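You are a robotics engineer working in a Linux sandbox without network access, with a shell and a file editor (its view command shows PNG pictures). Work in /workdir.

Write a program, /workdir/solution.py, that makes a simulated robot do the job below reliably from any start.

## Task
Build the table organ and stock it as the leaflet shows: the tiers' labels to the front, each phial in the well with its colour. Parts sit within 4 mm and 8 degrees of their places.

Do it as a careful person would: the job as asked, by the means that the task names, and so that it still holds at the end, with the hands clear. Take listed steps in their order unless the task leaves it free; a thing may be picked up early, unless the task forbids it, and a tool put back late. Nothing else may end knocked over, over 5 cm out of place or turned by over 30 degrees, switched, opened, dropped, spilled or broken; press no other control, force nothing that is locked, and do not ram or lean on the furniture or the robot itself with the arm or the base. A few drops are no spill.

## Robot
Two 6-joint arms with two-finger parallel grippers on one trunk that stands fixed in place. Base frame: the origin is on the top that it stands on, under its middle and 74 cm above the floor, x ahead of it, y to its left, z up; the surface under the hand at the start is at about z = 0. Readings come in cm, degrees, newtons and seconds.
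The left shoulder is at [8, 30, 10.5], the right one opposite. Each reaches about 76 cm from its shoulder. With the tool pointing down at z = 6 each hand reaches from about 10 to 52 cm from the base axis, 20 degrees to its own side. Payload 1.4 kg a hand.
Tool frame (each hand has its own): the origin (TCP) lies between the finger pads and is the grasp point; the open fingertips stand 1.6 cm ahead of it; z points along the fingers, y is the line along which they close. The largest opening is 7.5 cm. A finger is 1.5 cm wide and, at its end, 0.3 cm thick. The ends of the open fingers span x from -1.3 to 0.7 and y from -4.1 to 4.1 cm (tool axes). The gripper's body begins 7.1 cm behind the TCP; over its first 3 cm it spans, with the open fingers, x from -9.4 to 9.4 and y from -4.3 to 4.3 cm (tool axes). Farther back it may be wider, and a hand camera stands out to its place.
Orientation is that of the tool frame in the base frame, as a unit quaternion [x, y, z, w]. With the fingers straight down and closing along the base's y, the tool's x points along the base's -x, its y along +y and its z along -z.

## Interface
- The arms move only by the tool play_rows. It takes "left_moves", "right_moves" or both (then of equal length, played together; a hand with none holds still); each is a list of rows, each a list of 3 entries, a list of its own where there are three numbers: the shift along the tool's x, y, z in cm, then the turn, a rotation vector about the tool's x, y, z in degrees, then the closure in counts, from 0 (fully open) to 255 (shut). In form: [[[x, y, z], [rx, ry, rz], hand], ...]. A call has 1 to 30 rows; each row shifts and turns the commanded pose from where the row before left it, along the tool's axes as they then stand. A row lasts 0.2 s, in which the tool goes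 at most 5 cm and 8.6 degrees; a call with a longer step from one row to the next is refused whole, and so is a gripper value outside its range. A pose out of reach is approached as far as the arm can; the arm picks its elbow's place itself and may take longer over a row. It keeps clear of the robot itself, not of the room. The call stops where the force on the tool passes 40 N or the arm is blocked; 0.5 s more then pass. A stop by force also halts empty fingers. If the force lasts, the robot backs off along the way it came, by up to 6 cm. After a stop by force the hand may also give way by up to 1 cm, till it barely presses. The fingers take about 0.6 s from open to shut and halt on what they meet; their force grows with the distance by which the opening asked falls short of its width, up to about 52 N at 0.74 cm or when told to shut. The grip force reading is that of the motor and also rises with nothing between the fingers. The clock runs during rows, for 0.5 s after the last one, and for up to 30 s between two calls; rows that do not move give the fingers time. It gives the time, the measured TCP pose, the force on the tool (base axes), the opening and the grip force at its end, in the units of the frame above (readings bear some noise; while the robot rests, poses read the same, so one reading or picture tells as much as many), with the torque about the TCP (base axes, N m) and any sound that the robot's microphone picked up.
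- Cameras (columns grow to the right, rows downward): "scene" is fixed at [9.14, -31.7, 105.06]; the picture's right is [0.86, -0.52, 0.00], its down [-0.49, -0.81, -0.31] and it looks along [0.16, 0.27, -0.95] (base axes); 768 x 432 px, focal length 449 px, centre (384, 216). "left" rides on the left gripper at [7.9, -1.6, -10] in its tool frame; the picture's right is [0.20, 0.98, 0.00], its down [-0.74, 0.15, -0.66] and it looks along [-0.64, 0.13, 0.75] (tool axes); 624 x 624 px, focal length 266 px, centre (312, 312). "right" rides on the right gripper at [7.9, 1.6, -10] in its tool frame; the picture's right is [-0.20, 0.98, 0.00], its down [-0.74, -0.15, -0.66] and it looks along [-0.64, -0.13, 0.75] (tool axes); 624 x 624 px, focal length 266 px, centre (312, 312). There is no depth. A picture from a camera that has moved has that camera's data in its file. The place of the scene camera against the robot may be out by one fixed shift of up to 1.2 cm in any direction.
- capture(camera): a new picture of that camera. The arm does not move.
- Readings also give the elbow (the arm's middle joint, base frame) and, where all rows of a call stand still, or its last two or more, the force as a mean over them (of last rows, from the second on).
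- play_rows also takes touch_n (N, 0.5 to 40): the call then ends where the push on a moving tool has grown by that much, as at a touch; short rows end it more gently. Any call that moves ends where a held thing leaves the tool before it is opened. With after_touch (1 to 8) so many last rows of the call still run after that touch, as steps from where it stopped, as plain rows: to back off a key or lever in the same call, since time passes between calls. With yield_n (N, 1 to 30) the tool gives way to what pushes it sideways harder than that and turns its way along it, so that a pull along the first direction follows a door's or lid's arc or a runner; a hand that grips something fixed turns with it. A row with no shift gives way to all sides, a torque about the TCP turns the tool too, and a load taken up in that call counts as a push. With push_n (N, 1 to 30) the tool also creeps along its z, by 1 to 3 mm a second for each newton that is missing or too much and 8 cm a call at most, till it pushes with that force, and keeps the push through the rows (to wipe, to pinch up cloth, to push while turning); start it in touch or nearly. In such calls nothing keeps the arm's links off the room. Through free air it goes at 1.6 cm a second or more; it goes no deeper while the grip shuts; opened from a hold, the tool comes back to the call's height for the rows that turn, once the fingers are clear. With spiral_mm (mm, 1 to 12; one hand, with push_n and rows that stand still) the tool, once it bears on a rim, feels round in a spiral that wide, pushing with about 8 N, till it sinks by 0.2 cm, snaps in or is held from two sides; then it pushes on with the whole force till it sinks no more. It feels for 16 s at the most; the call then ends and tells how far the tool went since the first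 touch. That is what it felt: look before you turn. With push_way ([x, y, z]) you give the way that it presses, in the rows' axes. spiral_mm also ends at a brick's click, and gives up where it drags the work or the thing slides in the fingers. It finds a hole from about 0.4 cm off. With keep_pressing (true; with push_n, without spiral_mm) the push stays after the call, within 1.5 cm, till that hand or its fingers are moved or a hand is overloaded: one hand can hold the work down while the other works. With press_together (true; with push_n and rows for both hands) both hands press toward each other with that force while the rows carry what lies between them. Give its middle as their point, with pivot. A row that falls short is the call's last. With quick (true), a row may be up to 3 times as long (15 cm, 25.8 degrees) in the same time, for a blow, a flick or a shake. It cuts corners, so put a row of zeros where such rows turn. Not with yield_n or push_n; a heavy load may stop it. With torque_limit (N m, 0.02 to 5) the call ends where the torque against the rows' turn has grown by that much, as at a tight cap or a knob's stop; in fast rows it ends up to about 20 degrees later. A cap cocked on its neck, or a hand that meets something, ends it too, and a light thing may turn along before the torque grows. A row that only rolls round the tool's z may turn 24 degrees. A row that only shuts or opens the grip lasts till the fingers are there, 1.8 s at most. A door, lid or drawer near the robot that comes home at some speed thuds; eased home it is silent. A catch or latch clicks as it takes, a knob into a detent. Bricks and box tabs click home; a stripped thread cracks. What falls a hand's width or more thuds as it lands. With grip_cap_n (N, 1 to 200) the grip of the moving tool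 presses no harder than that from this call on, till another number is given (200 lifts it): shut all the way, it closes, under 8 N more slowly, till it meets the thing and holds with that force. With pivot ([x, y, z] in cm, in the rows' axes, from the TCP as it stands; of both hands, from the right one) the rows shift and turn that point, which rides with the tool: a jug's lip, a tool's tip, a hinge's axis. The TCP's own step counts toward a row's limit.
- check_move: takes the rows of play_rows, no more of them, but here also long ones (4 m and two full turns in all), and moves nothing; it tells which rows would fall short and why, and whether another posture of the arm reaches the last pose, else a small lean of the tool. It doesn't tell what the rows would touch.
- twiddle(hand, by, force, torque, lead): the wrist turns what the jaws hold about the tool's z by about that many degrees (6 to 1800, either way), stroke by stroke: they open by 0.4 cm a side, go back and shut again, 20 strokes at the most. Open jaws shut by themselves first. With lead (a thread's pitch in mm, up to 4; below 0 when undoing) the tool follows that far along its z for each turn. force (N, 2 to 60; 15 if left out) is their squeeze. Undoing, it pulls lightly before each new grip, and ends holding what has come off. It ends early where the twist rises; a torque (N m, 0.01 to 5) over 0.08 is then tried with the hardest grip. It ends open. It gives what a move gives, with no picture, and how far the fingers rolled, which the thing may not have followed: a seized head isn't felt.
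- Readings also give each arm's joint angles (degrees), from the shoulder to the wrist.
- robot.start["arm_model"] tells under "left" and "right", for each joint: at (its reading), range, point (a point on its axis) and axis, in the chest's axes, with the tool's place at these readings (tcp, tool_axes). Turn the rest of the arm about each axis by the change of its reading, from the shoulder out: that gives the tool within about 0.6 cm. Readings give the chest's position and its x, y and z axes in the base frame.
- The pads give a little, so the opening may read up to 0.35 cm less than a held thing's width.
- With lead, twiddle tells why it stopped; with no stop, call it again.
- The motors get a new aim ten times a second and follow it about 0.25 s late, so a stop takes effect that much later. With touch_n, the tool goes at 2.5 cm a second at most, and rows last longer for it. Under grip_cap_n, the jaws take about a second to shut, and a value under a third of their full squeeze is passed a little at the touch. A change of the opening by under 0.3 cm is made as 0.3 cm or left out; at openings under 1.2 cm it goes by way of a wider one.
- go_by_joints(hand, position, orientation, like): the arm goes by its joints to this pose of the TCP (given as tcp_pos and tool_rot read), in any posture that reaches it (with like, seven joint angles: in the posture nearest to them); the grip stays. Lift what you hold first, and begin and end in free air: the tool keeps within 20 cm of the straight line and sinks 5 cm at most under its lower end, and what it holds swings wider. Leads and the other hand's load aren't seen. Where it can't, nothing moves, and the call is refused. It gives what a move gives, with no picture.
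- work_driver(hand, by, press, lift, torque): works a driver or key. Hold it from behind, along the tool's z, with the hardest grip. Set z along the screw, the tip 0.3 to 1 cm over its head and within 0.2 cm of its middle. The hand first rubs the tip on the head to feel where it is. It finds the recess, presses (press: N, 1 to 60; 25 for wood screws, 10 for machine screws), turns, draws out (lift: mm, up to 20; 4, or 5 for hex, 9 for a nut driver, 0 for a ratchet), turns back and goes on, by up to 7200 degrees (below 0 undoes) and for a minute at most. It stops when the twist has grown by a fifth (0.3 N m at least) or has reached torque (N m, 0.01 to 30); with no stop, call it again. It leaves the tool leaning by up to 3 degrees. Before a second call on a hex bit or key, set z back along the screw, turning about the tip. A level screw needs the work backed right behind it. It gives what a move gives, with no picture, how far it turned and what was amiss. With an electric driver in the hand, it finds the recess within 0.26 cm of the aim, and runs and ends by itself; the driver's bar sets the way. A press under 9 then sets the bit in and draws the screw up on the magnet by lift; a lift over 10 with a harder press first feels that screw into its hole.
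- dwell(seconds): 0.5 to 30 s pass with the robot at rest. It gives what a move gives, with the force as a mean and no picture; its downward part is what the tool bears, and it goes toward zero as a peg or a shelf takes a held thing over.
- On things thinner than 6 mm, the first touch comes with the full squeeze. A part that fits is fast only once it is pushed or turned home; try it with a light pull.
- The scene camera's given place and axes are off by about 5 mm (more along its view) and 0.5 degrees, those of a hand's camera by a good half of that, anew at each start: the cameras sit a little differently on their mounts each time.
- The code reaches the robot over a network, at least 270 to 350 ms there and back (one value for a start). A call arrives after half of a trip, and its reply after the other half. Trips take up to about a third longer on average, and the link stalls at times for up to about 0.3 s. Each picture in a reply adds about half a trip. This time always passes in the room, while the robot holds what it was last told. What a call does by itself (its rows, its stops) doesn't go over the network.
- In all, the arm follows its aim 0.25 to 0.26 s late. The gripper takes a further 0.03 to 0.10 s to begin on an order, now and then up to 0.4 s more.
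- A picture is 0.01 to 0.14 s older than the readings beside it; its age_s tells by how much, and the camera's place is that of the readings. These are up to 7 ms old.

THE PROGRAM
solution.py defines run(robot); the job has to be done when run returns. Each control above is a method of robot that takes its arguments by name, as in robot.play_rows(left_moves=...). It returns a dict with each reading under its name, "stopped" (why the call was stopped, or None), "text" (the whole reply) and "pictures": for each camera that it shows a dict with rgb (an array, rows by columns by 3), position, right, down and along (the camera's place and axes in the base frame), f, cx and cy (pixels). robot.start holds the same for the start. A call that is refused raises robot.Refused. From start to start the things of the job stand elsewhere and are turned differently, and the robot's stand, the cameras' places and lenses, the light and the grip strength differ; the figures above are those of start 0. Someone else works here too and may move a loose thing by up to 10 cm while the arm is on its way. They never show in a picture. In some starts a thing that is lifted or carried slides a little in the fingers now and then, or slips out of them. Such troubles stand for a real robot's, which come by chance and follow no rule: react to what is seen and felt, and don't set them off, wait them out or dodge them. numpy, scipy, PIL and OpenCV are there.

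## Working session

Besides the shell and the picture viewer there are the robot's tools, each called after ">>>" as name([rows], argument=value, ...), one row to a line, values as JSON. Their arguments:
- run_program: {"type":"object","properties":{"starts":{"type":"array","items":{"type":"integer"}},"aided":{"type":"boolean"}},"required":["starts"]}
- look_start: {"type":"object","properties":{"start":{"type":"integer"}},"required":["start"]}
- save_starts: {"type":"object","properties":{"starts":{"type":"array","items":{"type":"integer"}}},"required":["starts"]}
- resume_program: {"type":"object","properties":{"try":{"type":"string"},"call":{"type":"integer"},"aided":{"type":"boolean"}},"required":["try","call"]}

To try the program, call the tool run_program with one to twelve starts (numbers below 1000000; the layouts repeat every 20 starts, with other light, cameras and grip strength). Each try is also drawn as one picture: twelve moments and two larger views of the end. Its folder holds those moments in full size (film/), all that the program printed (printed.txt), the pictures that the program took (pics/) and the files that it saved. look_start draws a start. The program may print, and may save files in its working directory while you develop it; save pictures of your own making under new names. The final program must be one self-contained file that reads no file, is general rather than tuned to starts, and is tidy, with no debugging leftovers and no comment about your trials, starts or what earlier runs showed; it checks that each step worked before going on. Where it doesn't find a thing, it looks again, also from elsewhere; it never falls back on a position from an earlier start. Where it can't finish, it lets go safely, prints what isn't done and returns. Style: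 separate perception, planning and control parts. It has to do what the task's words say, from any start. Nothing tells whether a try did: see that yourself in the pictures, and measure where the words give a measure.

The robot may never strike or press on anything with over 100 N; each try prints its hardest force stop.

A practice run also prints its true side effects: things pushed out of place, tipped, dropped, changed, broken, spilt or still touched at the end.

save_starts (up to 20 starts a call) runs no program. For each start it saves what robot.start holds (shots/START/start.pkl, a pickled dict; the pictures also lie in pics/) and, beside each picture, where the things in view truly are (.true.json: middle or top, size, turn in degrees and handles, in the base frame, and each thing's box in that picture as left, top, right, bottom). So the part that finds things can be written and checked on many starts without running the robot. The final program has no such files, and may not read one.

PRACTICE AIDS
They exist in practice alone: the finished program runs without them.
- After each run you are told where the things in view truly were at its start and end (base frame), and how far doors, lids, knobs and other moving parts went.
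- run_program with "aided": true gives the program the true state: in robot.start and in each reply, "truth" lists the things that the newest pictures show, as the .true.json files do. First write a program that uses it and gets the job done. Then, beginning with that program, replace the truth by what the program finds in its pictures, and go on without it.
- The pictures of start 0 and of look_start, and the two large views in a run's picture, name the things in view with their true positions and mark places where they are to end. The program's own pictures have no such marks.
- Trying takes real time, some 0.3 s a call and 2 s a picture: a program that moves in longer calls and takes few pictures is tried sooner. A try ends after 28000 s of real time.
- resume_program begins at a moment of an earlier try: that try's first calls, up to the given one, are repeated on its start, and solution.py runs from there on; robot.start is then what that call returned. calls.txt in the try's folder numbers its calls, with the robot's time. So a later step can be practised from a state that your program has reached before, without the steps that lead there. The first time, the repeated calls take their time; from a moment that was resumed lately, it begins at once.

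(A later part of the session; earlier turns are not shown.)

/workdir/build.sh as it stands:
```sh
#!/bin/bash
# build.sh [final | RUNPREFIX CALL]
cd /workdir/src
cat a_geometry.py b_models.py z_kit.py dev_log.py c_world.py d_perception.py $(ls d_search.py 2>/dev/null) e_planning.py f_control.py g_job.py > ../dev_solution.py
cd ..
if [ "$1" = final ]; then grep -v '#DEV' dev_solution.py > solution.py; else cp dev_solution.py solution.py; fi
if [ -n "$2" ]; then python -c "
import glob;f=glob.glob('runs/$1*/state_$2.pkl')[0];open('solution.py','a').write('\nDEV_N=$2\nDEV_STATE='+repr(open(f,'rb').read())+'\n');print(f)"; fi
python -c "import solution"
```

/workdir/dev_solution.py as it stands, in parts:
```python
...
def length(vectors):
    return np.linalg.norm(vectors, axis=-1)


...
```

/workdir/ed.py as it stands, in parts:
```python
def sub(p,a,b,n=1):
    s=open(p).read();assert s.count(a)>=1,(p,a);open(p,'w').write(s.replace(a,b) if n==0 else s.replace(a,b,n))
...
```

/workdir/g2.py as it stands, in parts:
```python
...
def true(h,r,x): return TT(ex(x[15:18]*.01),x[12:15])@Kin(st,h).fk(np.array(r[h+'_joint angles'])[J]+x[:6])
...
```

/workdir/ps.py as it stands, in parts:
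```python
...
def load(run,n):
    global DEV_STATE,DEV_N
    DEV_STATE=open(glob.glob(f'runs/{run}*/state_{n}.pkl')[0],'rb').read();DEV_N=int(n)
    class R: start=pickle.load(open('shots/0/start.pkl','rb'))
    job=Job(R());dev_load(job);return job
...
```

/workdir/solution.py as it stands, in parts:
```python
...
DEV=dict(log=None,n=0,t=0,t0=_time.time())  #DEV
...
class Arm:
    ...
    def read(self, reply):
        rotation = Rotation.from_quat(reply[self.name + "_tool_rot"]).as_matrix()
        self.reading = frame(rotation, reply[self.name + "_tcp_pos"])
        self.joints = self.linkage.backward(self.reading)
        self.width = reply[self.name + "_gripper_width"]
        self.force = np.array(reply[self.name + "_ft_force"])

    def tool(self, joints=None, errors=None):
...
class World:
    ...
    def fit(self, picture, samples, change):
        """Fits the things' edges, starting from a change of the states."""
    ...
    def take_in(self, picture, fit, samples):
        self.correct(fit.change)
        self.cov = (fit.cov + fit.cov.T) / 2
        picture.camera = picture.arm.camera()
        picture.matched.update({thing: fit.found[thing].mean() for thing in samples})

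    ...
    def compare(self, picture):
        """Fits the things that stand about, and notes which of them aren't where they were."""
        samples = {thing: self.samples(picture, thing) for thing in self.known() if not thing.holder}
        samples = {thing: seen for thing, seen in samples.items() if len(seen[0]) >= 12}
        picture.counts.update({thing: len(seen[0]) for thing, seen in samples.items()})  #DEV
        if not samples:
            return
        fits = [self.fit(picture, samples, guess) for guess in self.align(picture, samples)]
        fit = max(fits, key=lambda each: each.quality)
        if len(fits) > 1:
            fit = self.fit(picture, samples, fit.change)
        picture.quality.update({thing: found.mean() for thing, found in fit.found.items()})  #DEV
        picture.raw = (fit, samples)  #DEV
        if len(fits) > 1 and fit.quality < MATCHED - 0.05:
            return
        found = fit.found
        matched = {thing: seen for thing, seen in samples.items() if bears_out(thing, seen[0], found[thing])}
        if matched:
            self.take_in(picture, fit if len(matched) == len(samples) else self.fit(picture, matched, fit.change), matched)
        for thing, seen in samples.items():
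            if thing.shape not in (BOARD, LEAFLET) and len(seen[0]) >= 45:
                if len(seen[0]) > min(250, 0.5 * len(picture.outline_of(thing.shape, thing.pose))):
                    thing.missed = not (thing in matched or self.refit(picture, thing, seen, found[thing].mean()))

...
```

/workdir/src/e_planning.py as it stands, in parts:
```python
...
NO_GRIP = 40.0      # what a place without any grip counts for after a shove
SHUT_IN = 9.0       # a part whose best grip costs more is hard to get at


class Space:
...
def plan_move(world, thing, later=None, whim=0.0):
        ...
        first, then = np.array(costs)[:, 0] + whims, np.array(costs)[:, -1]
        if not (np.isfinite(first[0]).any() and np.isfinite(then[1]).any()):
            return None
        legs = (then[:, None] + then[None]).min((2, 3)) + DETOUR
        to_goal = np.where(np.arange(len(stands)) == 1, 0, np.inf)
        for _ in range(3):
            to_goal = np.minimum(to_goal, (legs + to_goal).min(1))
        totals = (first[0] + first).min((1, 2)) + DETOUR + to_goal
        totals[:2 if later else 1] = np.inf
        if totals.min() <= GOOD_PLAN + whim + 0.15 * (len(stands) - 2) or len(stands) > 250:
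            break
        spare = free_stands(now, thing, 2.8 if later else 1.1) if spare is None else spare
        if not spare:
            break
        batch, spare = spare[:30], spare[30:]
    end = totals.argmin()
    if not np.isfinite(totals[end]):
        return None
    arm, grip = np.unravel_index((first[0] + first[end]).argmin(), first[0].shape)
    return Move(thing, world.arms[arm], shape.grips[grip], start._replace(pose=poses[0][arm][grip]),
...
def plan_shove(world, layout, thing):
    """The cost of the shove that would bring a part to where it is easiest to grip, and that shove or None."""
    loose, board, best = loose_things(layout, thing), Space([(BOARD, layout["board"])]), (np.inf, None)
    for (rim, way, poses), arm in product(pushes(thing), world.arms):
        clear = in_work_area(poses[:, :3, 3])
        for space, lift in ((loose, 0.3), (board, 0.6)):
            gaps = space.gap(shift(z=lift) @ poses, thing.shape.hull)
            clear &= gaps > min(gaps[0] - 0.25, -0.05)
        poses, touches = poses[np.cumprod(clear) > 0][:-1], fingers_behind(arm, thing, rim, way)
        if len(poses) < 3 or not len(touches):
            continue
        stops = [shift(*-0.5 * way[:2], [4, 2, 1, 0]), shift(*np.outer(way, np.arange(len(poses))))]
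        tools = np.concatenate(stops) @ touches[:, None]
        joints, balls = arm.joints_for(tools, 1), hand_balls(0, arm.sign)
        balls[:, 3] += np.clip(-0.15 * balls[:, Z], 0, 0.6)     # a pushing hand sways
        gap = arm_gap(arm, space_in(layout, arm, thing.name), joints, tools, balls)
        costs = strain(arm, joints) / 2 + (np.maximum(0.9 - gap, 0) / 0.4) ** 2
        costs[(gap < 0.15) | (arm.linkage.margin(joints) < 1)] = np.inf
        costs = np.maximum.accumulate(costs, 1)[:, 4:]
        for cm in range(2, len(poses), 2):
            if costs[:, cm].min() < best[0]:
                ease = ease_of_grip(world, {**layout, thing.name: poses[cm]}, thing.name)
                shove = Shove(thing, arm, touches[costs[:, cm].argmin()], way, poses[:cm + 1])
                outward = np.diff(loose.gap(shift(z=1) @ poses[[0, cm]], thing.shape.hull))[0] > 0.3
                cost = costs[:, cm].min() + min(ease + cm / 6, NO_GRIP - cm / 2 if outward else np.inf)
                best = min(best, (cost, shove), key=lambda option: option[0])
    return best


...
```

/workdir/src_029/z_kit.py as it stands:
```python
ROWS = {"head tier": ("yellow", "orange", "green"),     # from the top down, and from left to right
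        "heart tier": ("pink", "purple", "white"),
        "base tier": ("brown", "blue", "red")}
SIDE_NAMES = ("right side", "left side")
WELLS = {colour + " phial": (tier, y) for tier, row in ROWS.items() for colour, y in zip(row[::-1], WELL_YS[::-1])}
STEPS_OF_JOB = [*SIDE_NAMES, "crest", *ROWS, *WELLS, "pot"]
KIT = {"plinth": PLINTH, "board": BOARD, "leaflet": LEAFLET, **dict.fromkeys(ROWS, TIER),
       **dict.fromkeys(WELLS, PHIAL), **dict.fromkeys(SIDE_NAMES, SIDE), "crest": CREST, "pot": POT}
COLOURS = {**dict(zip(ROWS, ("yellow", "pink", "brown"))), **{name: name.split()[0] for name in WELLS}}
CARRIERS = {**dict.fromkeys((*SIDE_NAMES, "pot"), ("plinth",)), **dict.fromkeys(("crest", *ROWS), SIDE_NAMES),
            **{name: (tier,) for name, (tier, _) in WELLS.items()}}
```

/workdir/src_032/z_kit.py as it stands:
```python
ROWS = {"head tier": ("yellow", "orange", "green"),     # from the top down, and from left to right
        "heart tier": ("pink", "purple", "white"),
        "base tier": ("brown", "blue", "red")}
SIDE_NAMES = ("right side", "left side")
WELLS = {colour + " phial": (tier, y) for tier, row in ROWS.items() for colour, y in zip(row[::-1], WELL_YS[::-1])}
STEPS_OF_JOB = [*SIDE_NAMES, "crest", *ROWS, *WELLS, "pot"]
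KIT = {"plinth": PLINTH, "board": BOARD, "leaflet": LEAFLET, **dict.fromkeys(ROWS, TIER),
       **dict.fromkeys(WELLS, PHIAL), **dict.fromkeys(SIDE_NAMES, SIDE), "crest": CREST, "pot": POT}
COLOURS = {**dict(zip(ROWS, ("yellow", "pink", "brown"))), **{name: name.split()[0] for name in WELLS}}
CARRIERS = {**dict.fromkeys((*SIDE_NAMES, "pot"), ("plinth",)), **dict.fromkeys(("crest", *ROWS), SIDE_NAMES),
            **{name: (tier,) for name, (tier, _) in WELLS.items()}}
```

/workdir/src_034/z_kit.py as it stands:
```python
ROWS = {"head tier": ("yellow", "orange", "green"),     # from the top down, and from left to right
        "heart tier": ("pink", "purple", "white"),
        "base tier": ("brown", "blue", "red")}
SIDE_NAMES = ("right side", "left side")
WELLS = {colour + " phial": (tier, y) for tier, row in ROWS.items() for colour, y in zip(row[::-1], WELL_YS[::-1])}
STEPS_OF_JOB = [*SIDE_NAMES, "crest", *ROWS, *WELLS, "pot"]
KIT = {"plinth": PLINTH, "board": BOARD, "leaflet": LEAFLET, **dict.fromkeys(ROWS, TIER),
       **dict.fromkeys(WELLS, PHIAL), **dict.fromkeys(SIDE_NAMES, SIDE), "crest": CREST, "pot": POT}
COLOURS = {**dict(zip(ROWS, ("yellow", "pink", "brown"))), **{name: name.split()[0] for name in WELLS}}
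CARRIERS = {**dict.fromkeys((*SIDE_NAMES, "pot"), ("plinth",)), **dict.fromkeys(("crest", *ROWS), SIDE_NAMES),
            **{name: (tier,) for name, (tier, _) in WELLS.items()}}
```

```bash
cd /workdir && export OMP_NUM_THREADS=1 && cat ed.py ps.py && python - <<'E'
from ed import *
sub(P,"""        totals[:2 if later else 1] = np.inf
""","""        totals[:2 if later else 1] = np.inf
        if later:
            totals += np.maximum(ASIDE - length(np.array([stand.pose - thing.pose for stand in stands])[:, :2, 3]), 0)
""")
sub(P,"""SHUT_IN = 9.0       # a part whose best grip costs more is hard to get at
""","""SHUT_IN = 9.0       # a part whose best grip costs more is hard to get at
ASIDE = 10.0        # how far a part that is in the way should be taken
""")
sub(P,"""                cost = costs[:, cm].min() + min(ease + cm / 6, NO_GRIP - cm / 2 if outward else np.inf)
""","""                outward &= way[X] < 0.5     # but not toward the gap before the leaflet
                cost = costs[:, cm].min() + min(ease + cm / 6, NO_GRIP - cm / 2 if outward else np.inf)
""")
E
./build.sh && time python ps.py 034_start25:121 034_start25:157 034_start25:242
```

```text
def sub(p,a,b,n=1):
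    s=open(p).read();assert s.count(a)>=1,(p,a);open(p,'w').write(s.replace(a,b) if n==0 else s.replace(a,b,n))
def between(p,a,b,new):
    s=open(p).read();i=s.index(a);j=s.index(b,i);open(p,'w').write(s[:i]+new+s[j:])
A,M,K,W,P,S,L,C,J=('src/'+n+'.py' for n in 'a_geometry b_models z_kit c_world d_perception d_search e_planning f_control g_job'.split())
# ps.py RUN N : plan_step from a checkpoint
import glob,sys,time,os
exec(open('dev_solution.py').read())
def load(run,n):
    global DEV_STATE,DEV_N
    DEV_STATE=open(glob.glob(f'runs/{run}*/state_{n}.pkl')[0],'rb').read();DEV_N=int(n)
    class R: start=pickle.load(open('shots/0/start.pkl','rb'))
    job=Job(R());dev_load(job);return job
log=lambda *a:print(*a)
if __name__=='__main__':
  for a in sys.argv[1:]:
    job=load(*a.split(':'));w=job.world;w.sort_phials();names=job.to_do();print(a,names[:3])
    for n in names[:2]: print(n,carry(w[n].pose,KIT[n].middle[None])[0],w[n].pose[2,:3],w[n].pose[:3,0],ease_of_grip(w,w.layout(),n))
    t=time.time();s=plan_step(w,names,0);print(round(time.time()-t,1),'s',type(s).__name__, s and (s.thing.name,s.arm.name))
    if isinstance(s,Shove): print(s.touch[:3,3],s.touch[:3,2],s.way,len(s.poses)-1,ease_of_grip(w,{**w.layout(),s.thing.name:s.poses[-1]},s.thing.name))
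    if isinstance(s,Move): print(s.end.pose[:3,3],s.final)
034_start25:121 ['crest', 'head tier', 'heart tier']
crest [ 35.9  -27.34   2.79] [-0.98 -0.17 -0.02] [-0.17  0.02 -0.98] inf
head tier [ 29.37 -34.3    2.02] [ 0. -0.  1.] [-0. -1.  0.] 1.4161730034272701
5.5 s Move ('head tier', 'right')
[ 32.37 -34.97   1.15] False
034_start25:157 ['crest', 'head tier', 'heart tier']
crest [ 35.98 -28.41   2.82] [-0.99 -0.15 -0.04] [-0.15 -0.01 -0.99] 10.465008773870357
head tier [ 29.45 -34.32   1.99] [0.02 0.   1.  ] [ 0.   -1.    0.02] 3.132201420406878
2.6 s Move ('crest', 'right')
[ 21.4  -59.93   0.63] False
034_start25:242 ['crest', 'head tier', 'heart tier']
crest [ 42.16 -31.     1.7 ] [-0.91 -0.04 -0.41] [-0.41  0.03 -0.91] inf
head tier [ 29.42 -34.31   2.02] [ 0. -0.  1.] [ 0. -1.  0.] 1.424785812956458
2.6 s Shove ('crest', 'right')
[ 38.42 -39.31   4.64] [-0.08 -0.09 -0.99] [ 0.98 -0.17  0.  ] 4 infTraceback (most recent call last):
  File "<stdin>", line 2, in <module>
  File "/workdir/ed.py", line 2, in sub
    s=open(p).read();assert s.count(a)>=1,(p,a);open(p,'w').write(s.replace(a,b) if n==0 else s.replace(a,b,n))
                            ^^^^^^^^^^^^^
AssertionError: ('src/d_perception.py', '        totals[:2 if later else 1] = np.inf\n')

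real	0m11.299s
user	0m9.408s
sys	0m1.846s
```

```bash
cd /workdir && export OMP_NUM_THREADS=1 && python - <<'E'
from ed import *
sub(L,"""        totals[:2 if later else 1] = np.inf
""","""        totals[:2 if later else 1] = np.inf
        if later:
            totals += np.maximum(ASIDE - length(np.array([stand.pose - thing.pose for stand in stands])[:, :2, 3]), 0)
""")
sub(L,"""SHUT_IN = 9.0       # a part whose best grip costs more is hard to get at
""","""SHUT_IN = 9.0       # a part whose best grip costs more is hard to get at
ASIDE = 10.0        # how far a part that is in the way should be taken
""")
sub(L,"""                cost = costs[:, cm].min() + min(ease + cm / 6, NO_GRIP - cm / 2 if outward else np.inf)
""","""                outward &= way[X] < 0.5     # but not toward the gap before the leaflet
                cost = costs[:, cm].min() + min(ease + cm / 6, NO_GRIP - cm / 2 if outward else np.inf)
""")
E
./build.sh && time python ps.py 034_start25:121 034_start25:157 034_start25:242
```

```text
034_start25:121 ['crest', 'head tier', 'heart tier']
crest [ 35.9  -27.34   2.79] [-0.98 -0.17 -0.02] [-0.17  0.02 -0.98] inf
head tier [ 29.37 -34.3    2.02] [ 0. -0.  1.] [-0. -1.  0.] 1.4161730034272701
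5.4 s Move ('head tier', 'right')
[ 21.25 -61.24  -0.03] False
034_start25:157 ['crest', 'head tier', 'heart tier']
crest [ 35.98 -28.41   2.82] [-0.99 -0.15 -0.04] [-0.15 -0.01 -0.99] 10.465008773870357
head tier [ 29.45 -34.32   1.99] [0.02 0.   1.  ] [ 0.   -1.    0.02] 3.132201420406878
2.7 s Move ('crest', 'right')
[ 21.4  -59.93   0.63] False
034_start25:242 ['crest', 'head tier', 'heart tier']
crest [ 42.16 -31.     1.7 ] [-0.91 -0.04 -0.41] [-0.41  0.03 -0.91] inf
head tier [ 29.42 -34.31   2.02] [ 0. -0.  1.] [ 0. -1.  0.] 1.424785812956458
2.8 s NoneType None
real	0m11.439s
user	0m9.433s
sys	0m1.942s
```

```bash
cd /workdir && ls shots/0 shots/0/pics 2>/dev/null; python - <<'E'
import json,glob
for f in glob.glob('shots/0/pics/*scene*.true.json')+glob.glob('shots/0/*scene*.true.json'):
    d=json.load(open(f))
    print(f, type(d))
    for t in (d if isinstance(d,list) else d.get('things',d)):
        print(str(t)[:200])
E
grep -h "MOVE" runs/03[0-4]*/log.txt | grep -v final | grep -v SHOVE | head -40
```

```text
shots/0:
pics
start.pkl

shots/0/pics:
000_left.json
000_left.png
000_left.true.json
000_right.json
000_right.png
000_right.true.json
000_scene.json
000_scene.png
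000_scene.true.json
shots/0/pics/000_scene.true.json <class 'dict'>
{'name': 'stepped organ side', 'centre': [34.5, 5.5, 8.7], 'size': [1.0, 17.0, 15.0], 'yaw': -90.0, 'tilt': 0, 'foot_top_z': [1.2, 16.2], 'box': [363, 132, 429, 195]}
{'name': 'stepped organ side', 'centre': [34.5, 10.0, 8.7], 'size': [1.0, 17.0, 15.0], 'yaw': -90.0, 'tilt': 0, 'foot_top_z': [1.2, 16.2], 'box': [354, 116, 418, 181]}
{'name': 'organ crest board', 'centre': [34.5, -23.5, 3.4], 'size': [20.8, 1.4, 4.4], 'yaw': 0.0, 'tilt': 0, 'foot_top_z': [1.2, 5.6], 'box': [453, 252, 493, 280]}
{'name': 'base note tier', 'centre': [34.5, -37.3, 2.1], 'size': [20.0, 4.6, 1.7], 'yaw': -180.0, 'tilt': 0, 'foot_top_z': [1.2, 2.9], 'box': [453, 299, 537, 362]}
{'name': 'brown capped phial', 'centre': [31.2, 22.0, 4.2], 'size': [2.7, 2.7, 6.0], 'yaw': -90.0, 'tilt': 0, 'foot_top_z': [1.2, 7.2], 'box': [344, 118, 355, 138]}
{'name': 'blue capped phial', 'centre': [37.4, 28.0, 4.2], 'size': [2.7, 2.7, 6.0], 'yaw': -90.0, 'tilt': 0, 'foot_top_z': [1.2, 7.2], 'box': [353, 89, 364, 110]}
{'name': 'red capped phial', 'centre': [24.8, 17.9, 4.2], 'size': [2.7, 2.7, 6.0], 'yaw': -90.0, 'tilt': 0, 'foot_top_z': [1.2, 7.2], 'box': [329, 143, 341, 162]}
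{'name': 'heart note tier', 'centre': [34.5, -45.1, 2.1], 'size': [20.0, 4.6, 1.7], 'yaw': -180.0, 'tilt': 0, 'foot_top_z': [1.2, 2.9], 'box': [470, 326, 559, 395]}
{'name': 'pink capped phial', 'centre': [35.7, 16.6, 4.2], 'size': [2.7, 2.7, 6.0], 'yaw': -45.0, 'tilt': 0, 'foot_top_z': [1.2, 7.2], 'box': [370, 126, 381, 146]}
{'name': 'purple capped phial', 'centre': [24.5, 29.3, 4.2], 'size': [2.7, 2.7, 6.0], 'yaw': 31.0, 'tilt': 0, 'foot_top_z': [1.2, 7.2], 'box': [306, 108, 319, 128]}
{'name': 'white capped phial', 'centre': [31.2, 16.0, 4.2], 'size': [2.7, 2.7, 6.0], 'yaw': -90.0, 'tilt': 0, 'foot_top_z': [1.2, 7.2], 'box': [355, 137, 367, 156]}
{'name': 'head note tier', 'centre': [34.5, -29.5, 2.1], 'size': [20.0, 4.6, 1.7], 'yaw': -180.0, 'tilt': 0, 'foot_top_z': [1.2, 2.9], 'box': [446, 300, 463, 321]}
{'name': 'yellow capped phial', 'centre': [37.4, 22.0, 4.2], 'size': [2.7, 2.7, 6.0], 'yaw': -90.0, 'tilt': 0, 'foot_top_z': [1.2, 7.2], 'box': [365, 107, 376, 127]}
{'name': 'orange capped phial', 'centre': [25.0, 22.0, 4.2], 'size': [2.7, 2.7, 6.0], 'yaw': -90.0, 'tilt': 0, 'foot_top_z': [1.2, 7.2], 'box': [322, 129, 334, 149]}
{'name': 'green capped phial', 'centre': [31.2, 28.0, 4.2], 'size': [2.7, 2.7, 6.0], 'yaw': -90.0, 'tilt': 0, 'foot_top_z': [1.2, 7.2], 'box': [332, 100, 344, 120]}
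{'name': 'china blotter pot', 'centre': [46.3, 20.1, 4.3], 'size': [2.8, 2.8, 6.1], 'yaw': 162.0, 'tilt': 0, 'foot_top_z': [1.2, 7.3], 'box': [398, 98, 409, 118]}
200 MOVE head tier right 4.55 [ 35.59 -29.54   1.13] tilt 10 t=457 rss=439
136 MOVE crest right 4.3 [ 20.3  -61.48   0.67] tilt 90 t=351 rss=463
 26 MOVE crest right 0.72 [ 36.35 -58.45   0.03] tilt 30 t=97 rss=424
  6 MOVE right side right 2.1 [ 28.21 -55.46   0.02] tilt 52 t=270 rss=251
168 MOVE crest right 0.72 [ 32.65 -63.22   0.13] tilt 30 t=357 rss=465
194 MOVE crest right 0.72 [ 32.85 -63.15   0.12] tilt 30 t=400 rss=465
218 MOVE crest right 0.72 [ 30.42 -62.96   0.1 ] tilt 30 t=433 rss=465
244 MOVE crest right 0.72 [ 28.82 -61.13   0.09] tilt 30 t=467 rss=469
273 MOVE crest right 0.72 [ 38.34 -59.98   0.13] tilt 30 t=507 rss=469
 48 MOVE left side left 0.94 [ 17.91 -18.23   0.04] tilt 35 t=145 rss=431
119 MOVE right side left 2.1 [34.36  9.67  1.18] tilt 52 t=544 rss=468
125 MOVE right side right 2.1 [ 38.09 -56.28   0.04] tilt 60 t=566 rss=534
244 MOVE left side left 2.1 [34.37  9.66  1.18] tilt 52 t=777 rss=534
276 MOVE left side left 0.94 [17.18 -6.44  0.01] tilt 30 t=832 rss=534
 21 MOVE crest right 0.72 [ 32.7  -56.35   0.02] tilt 30 t=68 rss=429
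449 MOVE pot left 2.7 [44.87 34.21  1.4 ] tilt 100 t=929 rss=493
573 MOVE left side left 2.1 [37.01 24.69  1.2 ] tilt 45 t=1221 rss=493
578 MOVE left side left 2.1 [36.21 27.68  1.2 ] tilt 52 t=1245 rss=493
648 MOVE left side left 0.94 [16.34  0.82  0.01] tilt 55 t=1390 rss=493
653 MOVE left side left 2.1 [40.14 22.69  1.21] tilt 52 t=1411 rss=493
655 MOVE left side left 2.1 [35.96 39.03 -0.01] tilt 52 t=1429 rss=493
737 MOVE left side left 2.1 [36.22 22.66  1.2 ] tilt 60 t=1573 rss=493
561 MOVE pot left 2.7 [22.72 28.84  2.57] tilt 100 t=973 rss=426
133 MOVE left side left 2.1 [38.1   8.39  1.14] tilt 60 t=384 rss=433
416 MOVE orange phial left 2.65 [40.42 12.89  2.48] tilt 80 t=904 rss=435
445 MOVE orange phial left 2.65 [37.9   9.02  2.49] tilt 90 t=958 rss=435
499 MOVE blue phial left 2.65 [39.5  14.96  1.13] tilt 30 t=1067 rss=435
744 MOVE pot left 2.7 [25.39 25.01  2.55] tilt 90 t=1504 rss=435
767 MOVE pot left 2.7 [25.7   9.59  1.16] tilt 55 t=1551 rss=435
 81 MOVE left side left 2.1 [42.84 18.88  1.14] tilt 60 t=193 rss=457
269 MOVE green phial left 2.65 [38.33 15.05  1.17] tilt 30 t=517 rss=457
446 MOVE brown phial left 2.65 [43.33 12.17  1.15] tilt 30 t=807 rss=457
  8 MOVE heart tier right 4.55 [ 40.22 -48.09  11.3 ] tilt 142 t=726 rss=98
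 38 MOVE heart tier right 1.67 [ 24.88 -48.05  11.23] tilt 90 t=778 rss=483
 57 MOVE right side left 0.94 [32.77  5.69  1.19] tilt 20 t=156 rss=485
121 MOVE head tier right 2.1 [ 12.39 -53.99  -0.01] tilt 10 t=236 rss=419
 25 MOVE crest right 0.72 [ 31.95 -57.19   0.06] tilt 30 t=96 rss=430
662 MOVE pot left 2.7 [22.58 22.47  2.55] tilt 100 t=1192 rss=477
440 MOVE red phial right 2.65 [ 21.47 -46.72   1.38] tilt 80 t=767 rss=430
587 MOVE pot left 2.7 [25.15 35.1   2.56] tilt 80 t=1021 rss=430
```

View /workdir/start0/pics/000_scene.png

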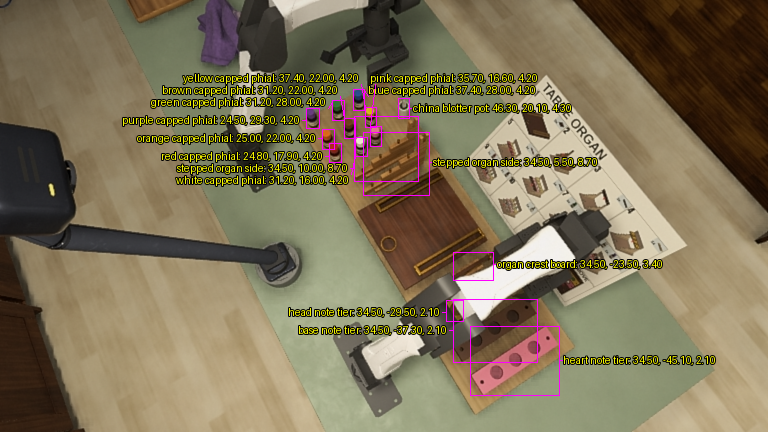

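```bash
cd /workdir && export OMP_NUM_THREADS=1 && (time python mock.py 0 2 4 8) 2>&1 | tail -30
```

```text
== 0 The organ is built and stocked.
  cpu 6s sim 643s calls 444 gap 0.47
== 2 The organ is built and stocked.
  cpu 8s sim 628s calls 438 gap 0.44
== 4 The organ is built and stocked.
  cpu 8s sim 636s calls 444 gap 0.31
not in truth red phial [25.  16.   1.2]
== 8 The organ is built and stocked.
  cpu 16s sim 741s calls 511 gap 0.38
    MOVE heart tier right 2.1 [ 28.17 -57.41   0.  ] tilt 10 t=196 rss=None
    MOVE pot left 2.7 [19.51 36.15  1.4 ] tilt 100 t=634 rss=None
    MOVE pot left 2.7 [ 23.04 -24.02   1.2 ] tilt 55 t=664 rss=None

real	0m38.990s
user	0m37.857s
sys	0m1.119s
```

```bash
cd /workdir && ./build.sh final && wc -l solution.py && awk 'length>120{print FILENAME": "FNR": "length}' solution.py; python -W error -c "import solution"; python -m pyflakes solution.py 2>&1 | head; python - <<'E'
import ast,re,collections
src=open('solution.py').read();t=ast.parse(src)
words=collections.Counter(re.findall(r'[A-Za-z_][A-Za-z_0-9]*',src))
names=set()
for n in ast.walk(t):
    if isinstance(n,(ast.FunctionDef,ast.ClassDef)): names.add(n.name)
    if isinstance(n,ast.Name) and isinstance(n.ctx,ast.Store): names.add(n.id)
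    if isinstance(n,ast.Attribute) and isinstance(n.ctx,ast.Store): names.add(n.attr)
    if isinstance(n,ast.arg): names.add(n.arg)
    if isinstance(n,ast.alias): names.add(n.asname or n.name)
print('once:',sorted(x for x in names if words[x]==1))
loads={n.attr for n in ast.walk(t) if isinstance(n,ast.Attribute) and isinstance(n.ctx,ast.Load)}
print('attrs never read:',{n.attr for n in ast.walk(t) if isinstance(n,ast.Attribute) and isinstance(n.ctx,ast.Store)}-loads)
for f in ast.walk(t):
    if isinstance(f,ast.FunctionDef):
        st={n.id for n in ast.walk(f) if isinstance(n,ast.Name) and isinstance(n.ctx,ast.Store)}|{a.arg for a in f.args.args}
        ld={n.id for n in ast.walk(f) if isinstance(n,ast.Name) and isinstance(n.ctx,ast.Load)}
        u=st-ld-{'_','self'}
        if u: print(f.name,u)
E
grep -n -i -E "log\(|dev|record|pickle|trial|debug" solution.py | head
```

```text
2578 solution.py
solution.py: 1164: 123
python3.13: No module named pyflakes
once: ['__getitem__', 'force']
attrs never read: {'force'}
90:    """Six standard deviations of a twist."""
738:    return np.log(rgb + 25) @ np.float32([[1 / 3, 1, 0], [1 / 3, -1, -1], [1 / 3, 0, 1]])
742:    """How unlike the paint the tones are, in standard deviations; gloss and shade may pale or deepen it."""
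788:        levels = cv2.GaussianBlur(np.log(self.rgb + 25), (0, 0), 0.7)
```

```bash
cd /workdir && python - <<'E'
from ed import *
sub(W,"""        self.force = np.array(reply[self.name + "_ft_force"])
""","""        self.force = np.array(reply[self.name + "_ft_force"])  #DEV
""")
sub(P,"""            self.take_in(picture, fit if len(matched) == len(samples) else self.fit(picture, matched, fit.change), matched)
""","""            fit = fit if len(matched) == len(samples) else self.fit(picture, matched, fit.change)
            self.take_in(picture, fit, matched)
""")
E
./build.sh final && awk 'length>120{print FILENAME": "FNR": "length}' solution.py; ./build.sh; cp -r src src_035
```

```text
(no output)
```

>>> run_program(starts=[142,145,148,151,154,157])

```text
start 142: the program ran to its end; ended at 1048 s after 560 calls; force stops 0; side effects: none; picture: runs/035_start142/film.png
truly, at the start (base frame, cm): stepped organ side middle [34.5, 0.5, 8.7], turned -90.0 degrees; stepped organ side middle [34.5, 5.0, 8.7], turned -90.0 degrees; organ crest board middle [48.5, -28.4, 2.2], turned -90.0 degrees; base note tier middle [34.5, -42.3, 2.1], turned -180.0 degrees; brown capped phial middle [31.2, 17.0, 4.2], turned -90.0 degrees; blue capped phial middle [37.4, 23.0, 4.2], turned -90.0 degrees; red capped phial middle [25.0, 11.0, 4.2], turned -90.0 degrees; heart note tier middle [34.5, -50.1, 2.1], turned -180.0 degrees; pink capped phial middle [38.6, 9.3, 4.2], turned -58.0 degrees; purple capped phial middle [25.0, 23.0, 4.2], turned -90.0 degrees; white capped phial middle [31.2, 11.0, 4.2], turned -90.0 degrees; head note tier middle [34.5, -34.5, 2.1], turned -180.0 degrees; yellow capped phial middle [37.4, 18.2, 4.2], turned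 -134.0 degrees; orange capped phial middle [25.0, 17.0, 4.2], turned -90.0 degrees; green capped phial middle [31.2, 23.0, 4.2], turned -90.0 degrees; china blotter pot middle [44.9, 11.4, 4.3], turned -60.0 degrees
truly, at the end (base frame, cm): stepped organ side middle [35.6, -22.8, 10.3], turned -90.0 degrees; stepped organ side middle [35.5, -5.2, 10.3], turned -90.0 degrees; organ crest board middle [43.0, -13.9, 17.5], turned -90.0 degrees; base note tier middle [29.4, -14.1, 6.1], turned -90.0 degrees; brown capped phial middle [29.4, -9.1, 8.7], turned -80.0 degrees; blue capped phial middle [29.4, -14.0, 8.7], turned -94.0 degrees; red capped phial middle [29.5, -19.0, 8.7], turned -136.0 degrees; heart note tier middle [34.4, -14.0, 8.7], turned -90.0 degrees; pink capped phial middle [34.4, -9.1, 11.3], turned -41.0 degrees; purple capped phial middle [34.5, -13.9, 11.3], turned -148.0 degrees; white capped phial middle [34.5, -19.1, 11.3], turned -146.0 degrees; head note tier middle [39.4, -13.9, 11.3], turned -90.0 degrees; yellow capped phial middle [39.5, -9.0, 13.9], turned 151.0 degrees; orange capped phial middle [39.5, -14.0, 13.9], turned -163.0 degrees; green capped phial middle [39.5, -19.0, 13.9], turned -54.0 degrees; china blotter pot middle [24.3, -14.0, 5.9], turned -44.0 degrees
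The organ is built and stocked.

start 145: the program ran to its end; ended at 975 s after 554 calls; force stops 0; side effects: none; picture: runs/035_start145/film.png
truly, at the start (base frame, cm): stepped organ side middle [29.5, 0.5, 8.7], turned -90.0 degrees; stepped organ side middle [29.5, 5.0, 8.7], turned -90.0 degrees; organ crest board middle [29.5, -28.5, 3.4], turned 0.0 degrees; base note tier middle [29.5, -42.3, 2.1], turned -180.0 degrees; brown capped phial middle [26.2, 17.0, 4.2], turned -90.0 degrees; blue capped phial middle [32.4, 23.0, 4.2], turned -90.0 degrees; red capped phial middle [20.0, 11.0, 4.2], turned -90.0 degrees; heart note tier middle [33.8, -50.3, 2.1], turned 13.0 degrees; pink capped phial middle [32.4, 11.0, 4.2], turned -90.0 degrees; purple capped phial middle [20.0, 23.0, 4.2], turned -90.0 degrees; white capped phial middle [26.2, 11.0, 4.2], turned -90.0 degrees; head note tier middle [29.5, -34.5, 2.1], turned -180.0 degrees; yellow capped phial middle [32.4, 17.0, 4.2], turned -90.0 degrees; orange capped phial middle [20.0, 17.0, 4.2], turned -90.0 degrees; green capped phial middle [27.5, 22.7, 4.2], turned 147.0 degrees; china blotter pot middle [42.4, 19.2, 4.3], turned 52.0 degrees
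truly, at the end (base frame, cm): stepped organ side middle [30.5, -22.8, 10.3], turned -90.0 degrees; stepped organ side middle [30.5, -5.2, 10.3], turned -90.0 degrees; organ crest board middle [37.9, -14.0, 17.5], turned 90.0 degrees; base note tier middle [24.3, -14.0, 6.1], turned -90.0 degrees; brown capped phial middle [24.3, -9.1, 8.7], turned -89.0 degrees; blue capped phial middle [24.3, -14.0, 8.7], turned -93.0 degrees; red capped phial middle [24.4, -19.0, 8.7], turned -146.0 degrees; heart note tier middle [29.3, -14.0, 8.7], turned -90.0 degrees; pink capped phial middle [29.2, -9.1, 11.3], turned -78.0 degrees; purple capped phial middle [29.4, -14.0, 11.3], turned -166.0 degrees; white capped phial middle [29.4, -19.0, 11.3], turned -148.0 degrees; head note tier middle [34.3, -14.0, 11.3], turned -90.0 degrees; yellow capped phial middle [34.4, -9.1, 13.9], turned -166.0 degrees; orange capped phial middle [34.4, -14.0, 13.9], turned -149.0 degrees; green capped phial middle [34.3, -19.0, 13.9], turned -180.0 degrees; china blotter pot middle [19.3, -14.0, 5.9], turned 58.0 degrees
The organ is built and stocked.

start 148: the program ran to its end; ended at 1065 s after 603 calls; force stops 0; side effects: none; picture: runs/035_start148/film.png
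truly, at the start (base frame, cm): stepped organ side middle [34.5, 5.5, 8.7], turned -90.0 degrees; stepped organ side middle [34.5, 10.0, 8.7], turned -90.0 degrees; organ crest board middle [34.5, -23.5, 3.4], turned 0.0 degrees; base note tier middle [34.5, -37.3, 2.1], turned -180.0 degrees; brown capped phial middle [31.2, 22.0, 4.2], turned -90.0 degrees; blue capped phial middle [37.1, 29.2, 4.2], turned 96.0 degrees; red capped phial middle [25.0, 16.0, 4.2], turned -90.0 degrees; heart note tier middle [38.1, -47.8, 2.1], turned 6.0 degrees; pink capped phial middle [37.4, 16.0, 4.2], turned -90.0 degrees; purple capped phial middle [25.0, 28.0, 4.2], turned -90.0 degrees; white capped phial middle [31.2, 16.0, 4.2], turned -90.0 degrees; head note tier middle [34.5, -29.5, 2.1], turned -180.0 degrees; yellow capped phial middle [37.4, 22.0, 4.2], turned -90.0 degrees; orange capped phial middle [25.0, 22.0, 4.2], turned -90.0 degrees; green capped phial middle [31.2, 28.0, 4.2], turned -90.0 degrees; china blotter pot middle [53.3, 19.3, 1.4], turned -91.0 degrees
truly, at the end (base frame, cm): stepped organ side middle [35.5, -17.8, 10.3], turned -90.0 degrees; stepped organ side middle [35.5, -0.2, 10.3], turned -90.0 degrees; organ crest board middle [42.9, -8.9, 17.5], turned 90.0 degrees; base note tier middle [29.3, -9.1, 6.1], turned -90.0 degrees; brown capped phial middle [29.3, -4.1, 8.7], turned -89.0 degrees; blue capped phial middle [29.3, -9.1, 8.7], turned 80.0 degrees; red capped phial middle [29.3, -14.0, 8.7], turned -130.0 degrees; heart note tier middle [34.3, -9.0, 8.7], turned -90.0 degrees; pink capped phial middle [34.3, -4.1, 11.3], turned -82.0 degrees; purple capped phial middle [34.3, -9.1, 11.3], turned -128.0 degrees; white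 capped phial middle [34.4, -14.0, 11.3], turned -110.0 degrees; head note tier middle [39.3, -9.0, 11.3], turned -90.0 degrees; yellow capped phial middle [39.4, -3.9, 13.9], turned -92.0 degrees; orange capped phial middle [39.4, -9.1, 13.9], turned -158.0 degrees; green capped phial middle [39.4, -14.0, 13.9], turned -144.0 degrees; china blotter pot middle [24.3, -9.0, 5.9], turned -117.0 degrees
The organ is built and stocked.

start 151: the program ran to its end; ended at 1056 s after 595 calls; force stops 0; side effects: none; picture: runs/035_start151/film.png
truly, at the start (base frame, cm): stepped organ side middle [34.5, 5.5, 8.7], turned -90.0 degrees; stepped organ side middle [34.5, 10.0, 8.7], turned -90.0 degrees; organ crest board middle [47.3, -3.8, 3.4], turned 89.0 degrees; base note tier middle [34.5, -37.3, 2.1], turned -180.0 degrees; brown capped phial middle [30.9, 20.9, 4.2], turned -10.0 degrees; blue capped phial middle [37.4, 28.0, 4.2], turned -90.0 degrees; red capped phial middle [25.0, 16.0, 4.2], turned -90.0 degrees; heart note tier middle [38.8, -47.9, 2.1], turned 179.0 degrees; pink capped phial middle [37.4, 16.0, 4.2], turned -90.0 degrees; purple capped phial middle [25.0, 28.0, 4.2], turned -90.0 degrees; white capped phial middle [32.3, 14.8, 4.2], turned -67.0 degrees; head note tier middle [34.5, -29.5, 2.1], turned -180.0 degrees; yellow capped phial middle [37.4, 22.0, 4.2], turned -90.0 degrees; orange capped phial middle [23.8, 22.7, 4.2], turned -169.0 degrees; green capped phial middle [31.2, 28.0, 4.2], turned -90.0 degrees; china blotter pot middle [53.4, 16.5, 1.4], turned -89.0 degrees
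truly, at the end (base frame, cm): stepped organ side middle [35.6, -17.8, 10.3], turned -90.0 degrees; stepped organ side middle [35.5, -0.2, 10.3], turned -90.0 degrees; organ crest board middle [43.0, -8.9, 17.5], turned 90.0 degrees; base note tier middle [29.4, -9.0, 6.1], turned -90.0 degrees; brown capped phial middle [29.5, -4.1, 8.7], turned -13.0 degrees; blue capped phial middle [29.5, -9.0, 8.7], turned -103.0 degrees; red capped phial middle [29.5, -14.0, 8.7], turned -135.0 degrees; heart note tier middle [34.4, -9.1, 8.7], turned -89.0 degrees; pink capped phial middle [34.3, -4.1, 11.3], turned -86.0 degrees; purple capped phial middle [34.4, -9.1, 11.3], turned -58.0 degrees; white capped phial middle [34.5, -14.1, 11.3], turned -103.0 degrees; head note tier middle [39.4, -9.1, 11.3], turned -90.0 degrees; yellow capped phial middle [39.4, -4.1, 13.9], turned -88.0 degrees; orange capped phial middle [39.4, -9.1, 13.9], turned 116.0 degrees; green capped phial middle [39.4, -14.1, 13.9], turned -141.0 degrees; china blotter pot middle [24.3, -9.0, 5.9], turned -172.0 degrees
The organ is built and stocked.

start 154: the program ran to its end; ended at 1041 s after 593 calls; force stops 0; side effects: none; picture: runs/035_start154/film.png
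truly, at the start (base frame, cm): stepped organ side middle [34.5, 0.5, 8.7], turned -90.0 degrees; stepped organ side middle [34.5, 5.0, 8.7], turned -90.0 degrees; organ crest board middle [34.5, -28.5, 3.4], turned 0.0 degrees; base note tier middle [34.5, -42.3, 2.1], turned -180.0 degrees; brown capped phial middle [31.2, 17.0, 4.2], turned -90.0 degrees; blue capped phial middle [37.4, 23.0, 4.2], turned -90.0 degrees; heart note tier middle [39.3, -51.6, 2.1], turned 13.0 degrees; pink capped phial middle [37.4, 11.0, 4.2], turned -90.0 degrees; purple capped phial middle [24.6, 21.1, 4.2], turned -7.0 degrees; white capped phial middle [31.2, 11.0, 4.2], turned -90.0 degrees; head note tier middle [34.5, -34.5, 2.1], turned -180.0 degrees; yellow capped phial middle [37.4, 17.0, 4.2], turned -90.0 degrees; green capped phial middle [31.2, 23.0, 4.2], turned -90.0 degrees; china blotter pot middle [47.1, 17.8, 4.3], turned 158.0 degrees; table organ plinth middle [33.5, -14.0, 2.6], turned -90.0 degrees; organ parts board middle [34.5, -14.0, 1.2], turned -90.0 degrees
truly, at the end (base frame, cm): stepped organ side middle [35.6, -22.8, 10.3], turned -90.0 degrees; stepped organ side middle [35.5, -5.2, 10.3], turned -90.0 degrees; organ crest board middle [42.9, -13.9, 17.5], turned 90.0 degrees; base note tier middle [29.4, -14.1, 6.1], turned -90.0 degrees; brown capped phial middle [29.4, -9.1, 8.7], turned -82.0 degrees; blue capped phial middle [29.5, -14.2, 8.7], turned -97.0 degrees; red capped phial middle [29.5, -19.1, 8.7], turned -138.0 degrees; heart note tier middle [34.4, -14.0, 8.7], turned -90.0 degrees; pink capped phial middle [34.4, -9.0, 11.3], turned -83.0 degrees; purple capped phial middle [34.5, -14.0, 11.3], turned -71.0 degrees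; white capped phial middle [34.5, -19.0, 11.3], turned -144.0 degrees; head note tier middle [39.4, -14.0, 11.3], turned -90.0 degrees; yellow capped phial middle [39.4, -9.1, 13.9], turned -104.0 degrees; orange capped phial middle [39.5, -14.1, 13.9], turned -155.0 degrees; green capped phial middle [39.5, -19.1, 13.9], turned -79.0 degrees; china blotter pot middle [24.2, -14.1, 5.9], turned 164.0 degrees
The organ is built and stocked.

start 157: the program ran to its end; ended at 995 s after 581 calls; force stops 0; side effects: none; picture: runs/035_start157/film.png
truly, at the start (base frame, cm): stepped organ side middle [34.5, 15.5, 8.7], turned -90.0 degrees; stepped organ side middle [34.5, 20.0, 8.7], turned -90.0 degrees; organ crest board middle [34.5, -13.5, 3.4], turned 0.0 degrees; base note tier middle [34.5, -27.3, 2.1], turned -180.0 degrees; brown capped phial middle [31.2, 32.0, 4.2], turned -90.0 degrees; blue capped phial middle [38.8, 40.0, 4.2], turned -98.0 degrees; red capped phial middle [25.0, 26.0, 4.2], turned -90.0 degrees; heart note tier middle [34.5, -35.1, 2.1], turned -180.0 degrees; pink capped phial middle [39.4, 25.4, 4.2], turned 42.0 degrees; purple capped phial middle [25.0, 38.0, 4.2], turned -90.0 degrees; white capped phial middle [31.2, 26.0, 4.2], turned -90.0 degrees; head note tier middle [34.5, -19.5, 2.1], turned -180.0 degrees; yellow capped phial middle [37.4, 32.0, 4.2], turned -90.0 degrees; orange capped phial middle [26.6, 32.1, 4.2], turned 127.0 degrees; green capped phial middle [31.2, 38.0, 4.2], turned -90.0 degrees; china blotter pot middle [42.0, 35.0, 4.3], turned -134.0 degrees
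truly, at the end (base frame, cm): stepped organ side middle [35.5, -7.8, 10.3], turned -90.0 degrees; stepped organ side middle [35.5, 9.8, 10.3], turned -90.0 degrees; organ crest board middle [42.9, 0.9, 17.5], turned 90.0 degrees; base note tier middle [29.4, 1.0, 6.1], turned -90.0 degrees; brown capped phial middle [29.5, 5.9, 8.7], turned -124.0 degrees; blue capped phial middle [29.5, 1.0, 8.7], turned -143.0 degrees; red capped phial middle [29.4, -4.0, 8.7], turned -111.0 degrees; heart note tier middle [34.3, 1.0, 8.7], turned -90.0 degrees; pink capped phial middle [34.4, 5.9, 11.3], turned 11.0 degrees; purple capped phial middle [34.3, 0.9, 11.3], turned -161.0 degrees; white capped phial middle [34.3, -4.1, 11.3], turned -112.0 degrees; head note tier middle [39.3, 1.0, 11.3], turned -90.0 degrees; yellow capped phial middle [39.3, 6.0, 13.9], turned -88.0 degrees; orange capped phial middle [39.4, 0.9, 13.9], turned 89.0 degrees; green capped phial middle [39.4, -4.1, 13.9], turned -119.0 degrees; china blotter pot middle [24.3, 1.0, 5.9], turned -135.0 degrees
The organ is built and stocked.
```

```bash
cd /workdir && cat sm.sh && ./sm.sh 035 2>&1 | cut -c1-220 | head -120
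```

```text
#!/bin/bash
for r in runs/$1_*; do echo == $r $(grep -o 'rss=[0-9]*' $r/log.txt | tail -1) SLID $(grep -c SLID $r/log.txt) refit $(grep -c refit $r/log.txt) MISSING $(grep -c MISSING $r/log.txt) moves $(grep -c MOVE $r/log.txt); awk '/MOVE/{m=$3" "$4;k=0} /TROUBLE|DROP|STOP|SOUND|SET DOWN|held off/{print substr($0,1,130)} /hover/{if(++k>1)print $1,"retry",m}' $r/log.txt; done
== runs/035_start142 rss=516 SLID 0 refit 3 MISSING 6 moves 17
142   STOP stopped in row 3 (right hand): the held thing left the tool; the commanded pose is now the measured one
143 TROUBLE the head tier slipped out of the hand
339 retry yellow phial
== runs/035_start145 rss=418 SLID 1 refit 3 MISSING 0 moves 17
391 retry purple phial
== runs/035_start148 rss=468 SLID 2 refit 0 MISSING 0 moves 19
== runs/035_start151 rss=498 SLID 2 refit 6 MISSING 2 moves 18
== runs/035_start154 rss=425 SLID 5 refit 2 MISSING 0 moves 17
122 retry crest right
135 retry crest right
148 retry crest right
425 retry purple phial
== runs/035_start157 rss=463 SLID 2 refit 3 MISSING 2 moves 18
141   STOP stopped in row 9 (right hand): the held thing left the tool; the commanded pose is now the measured one
142 TROUBLE the head tier slipped out of the hand
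251 TROUBLE the green phial has slid in the fingers
251 SET DOWN 130 [30.74 38.63  1.2 ]
```

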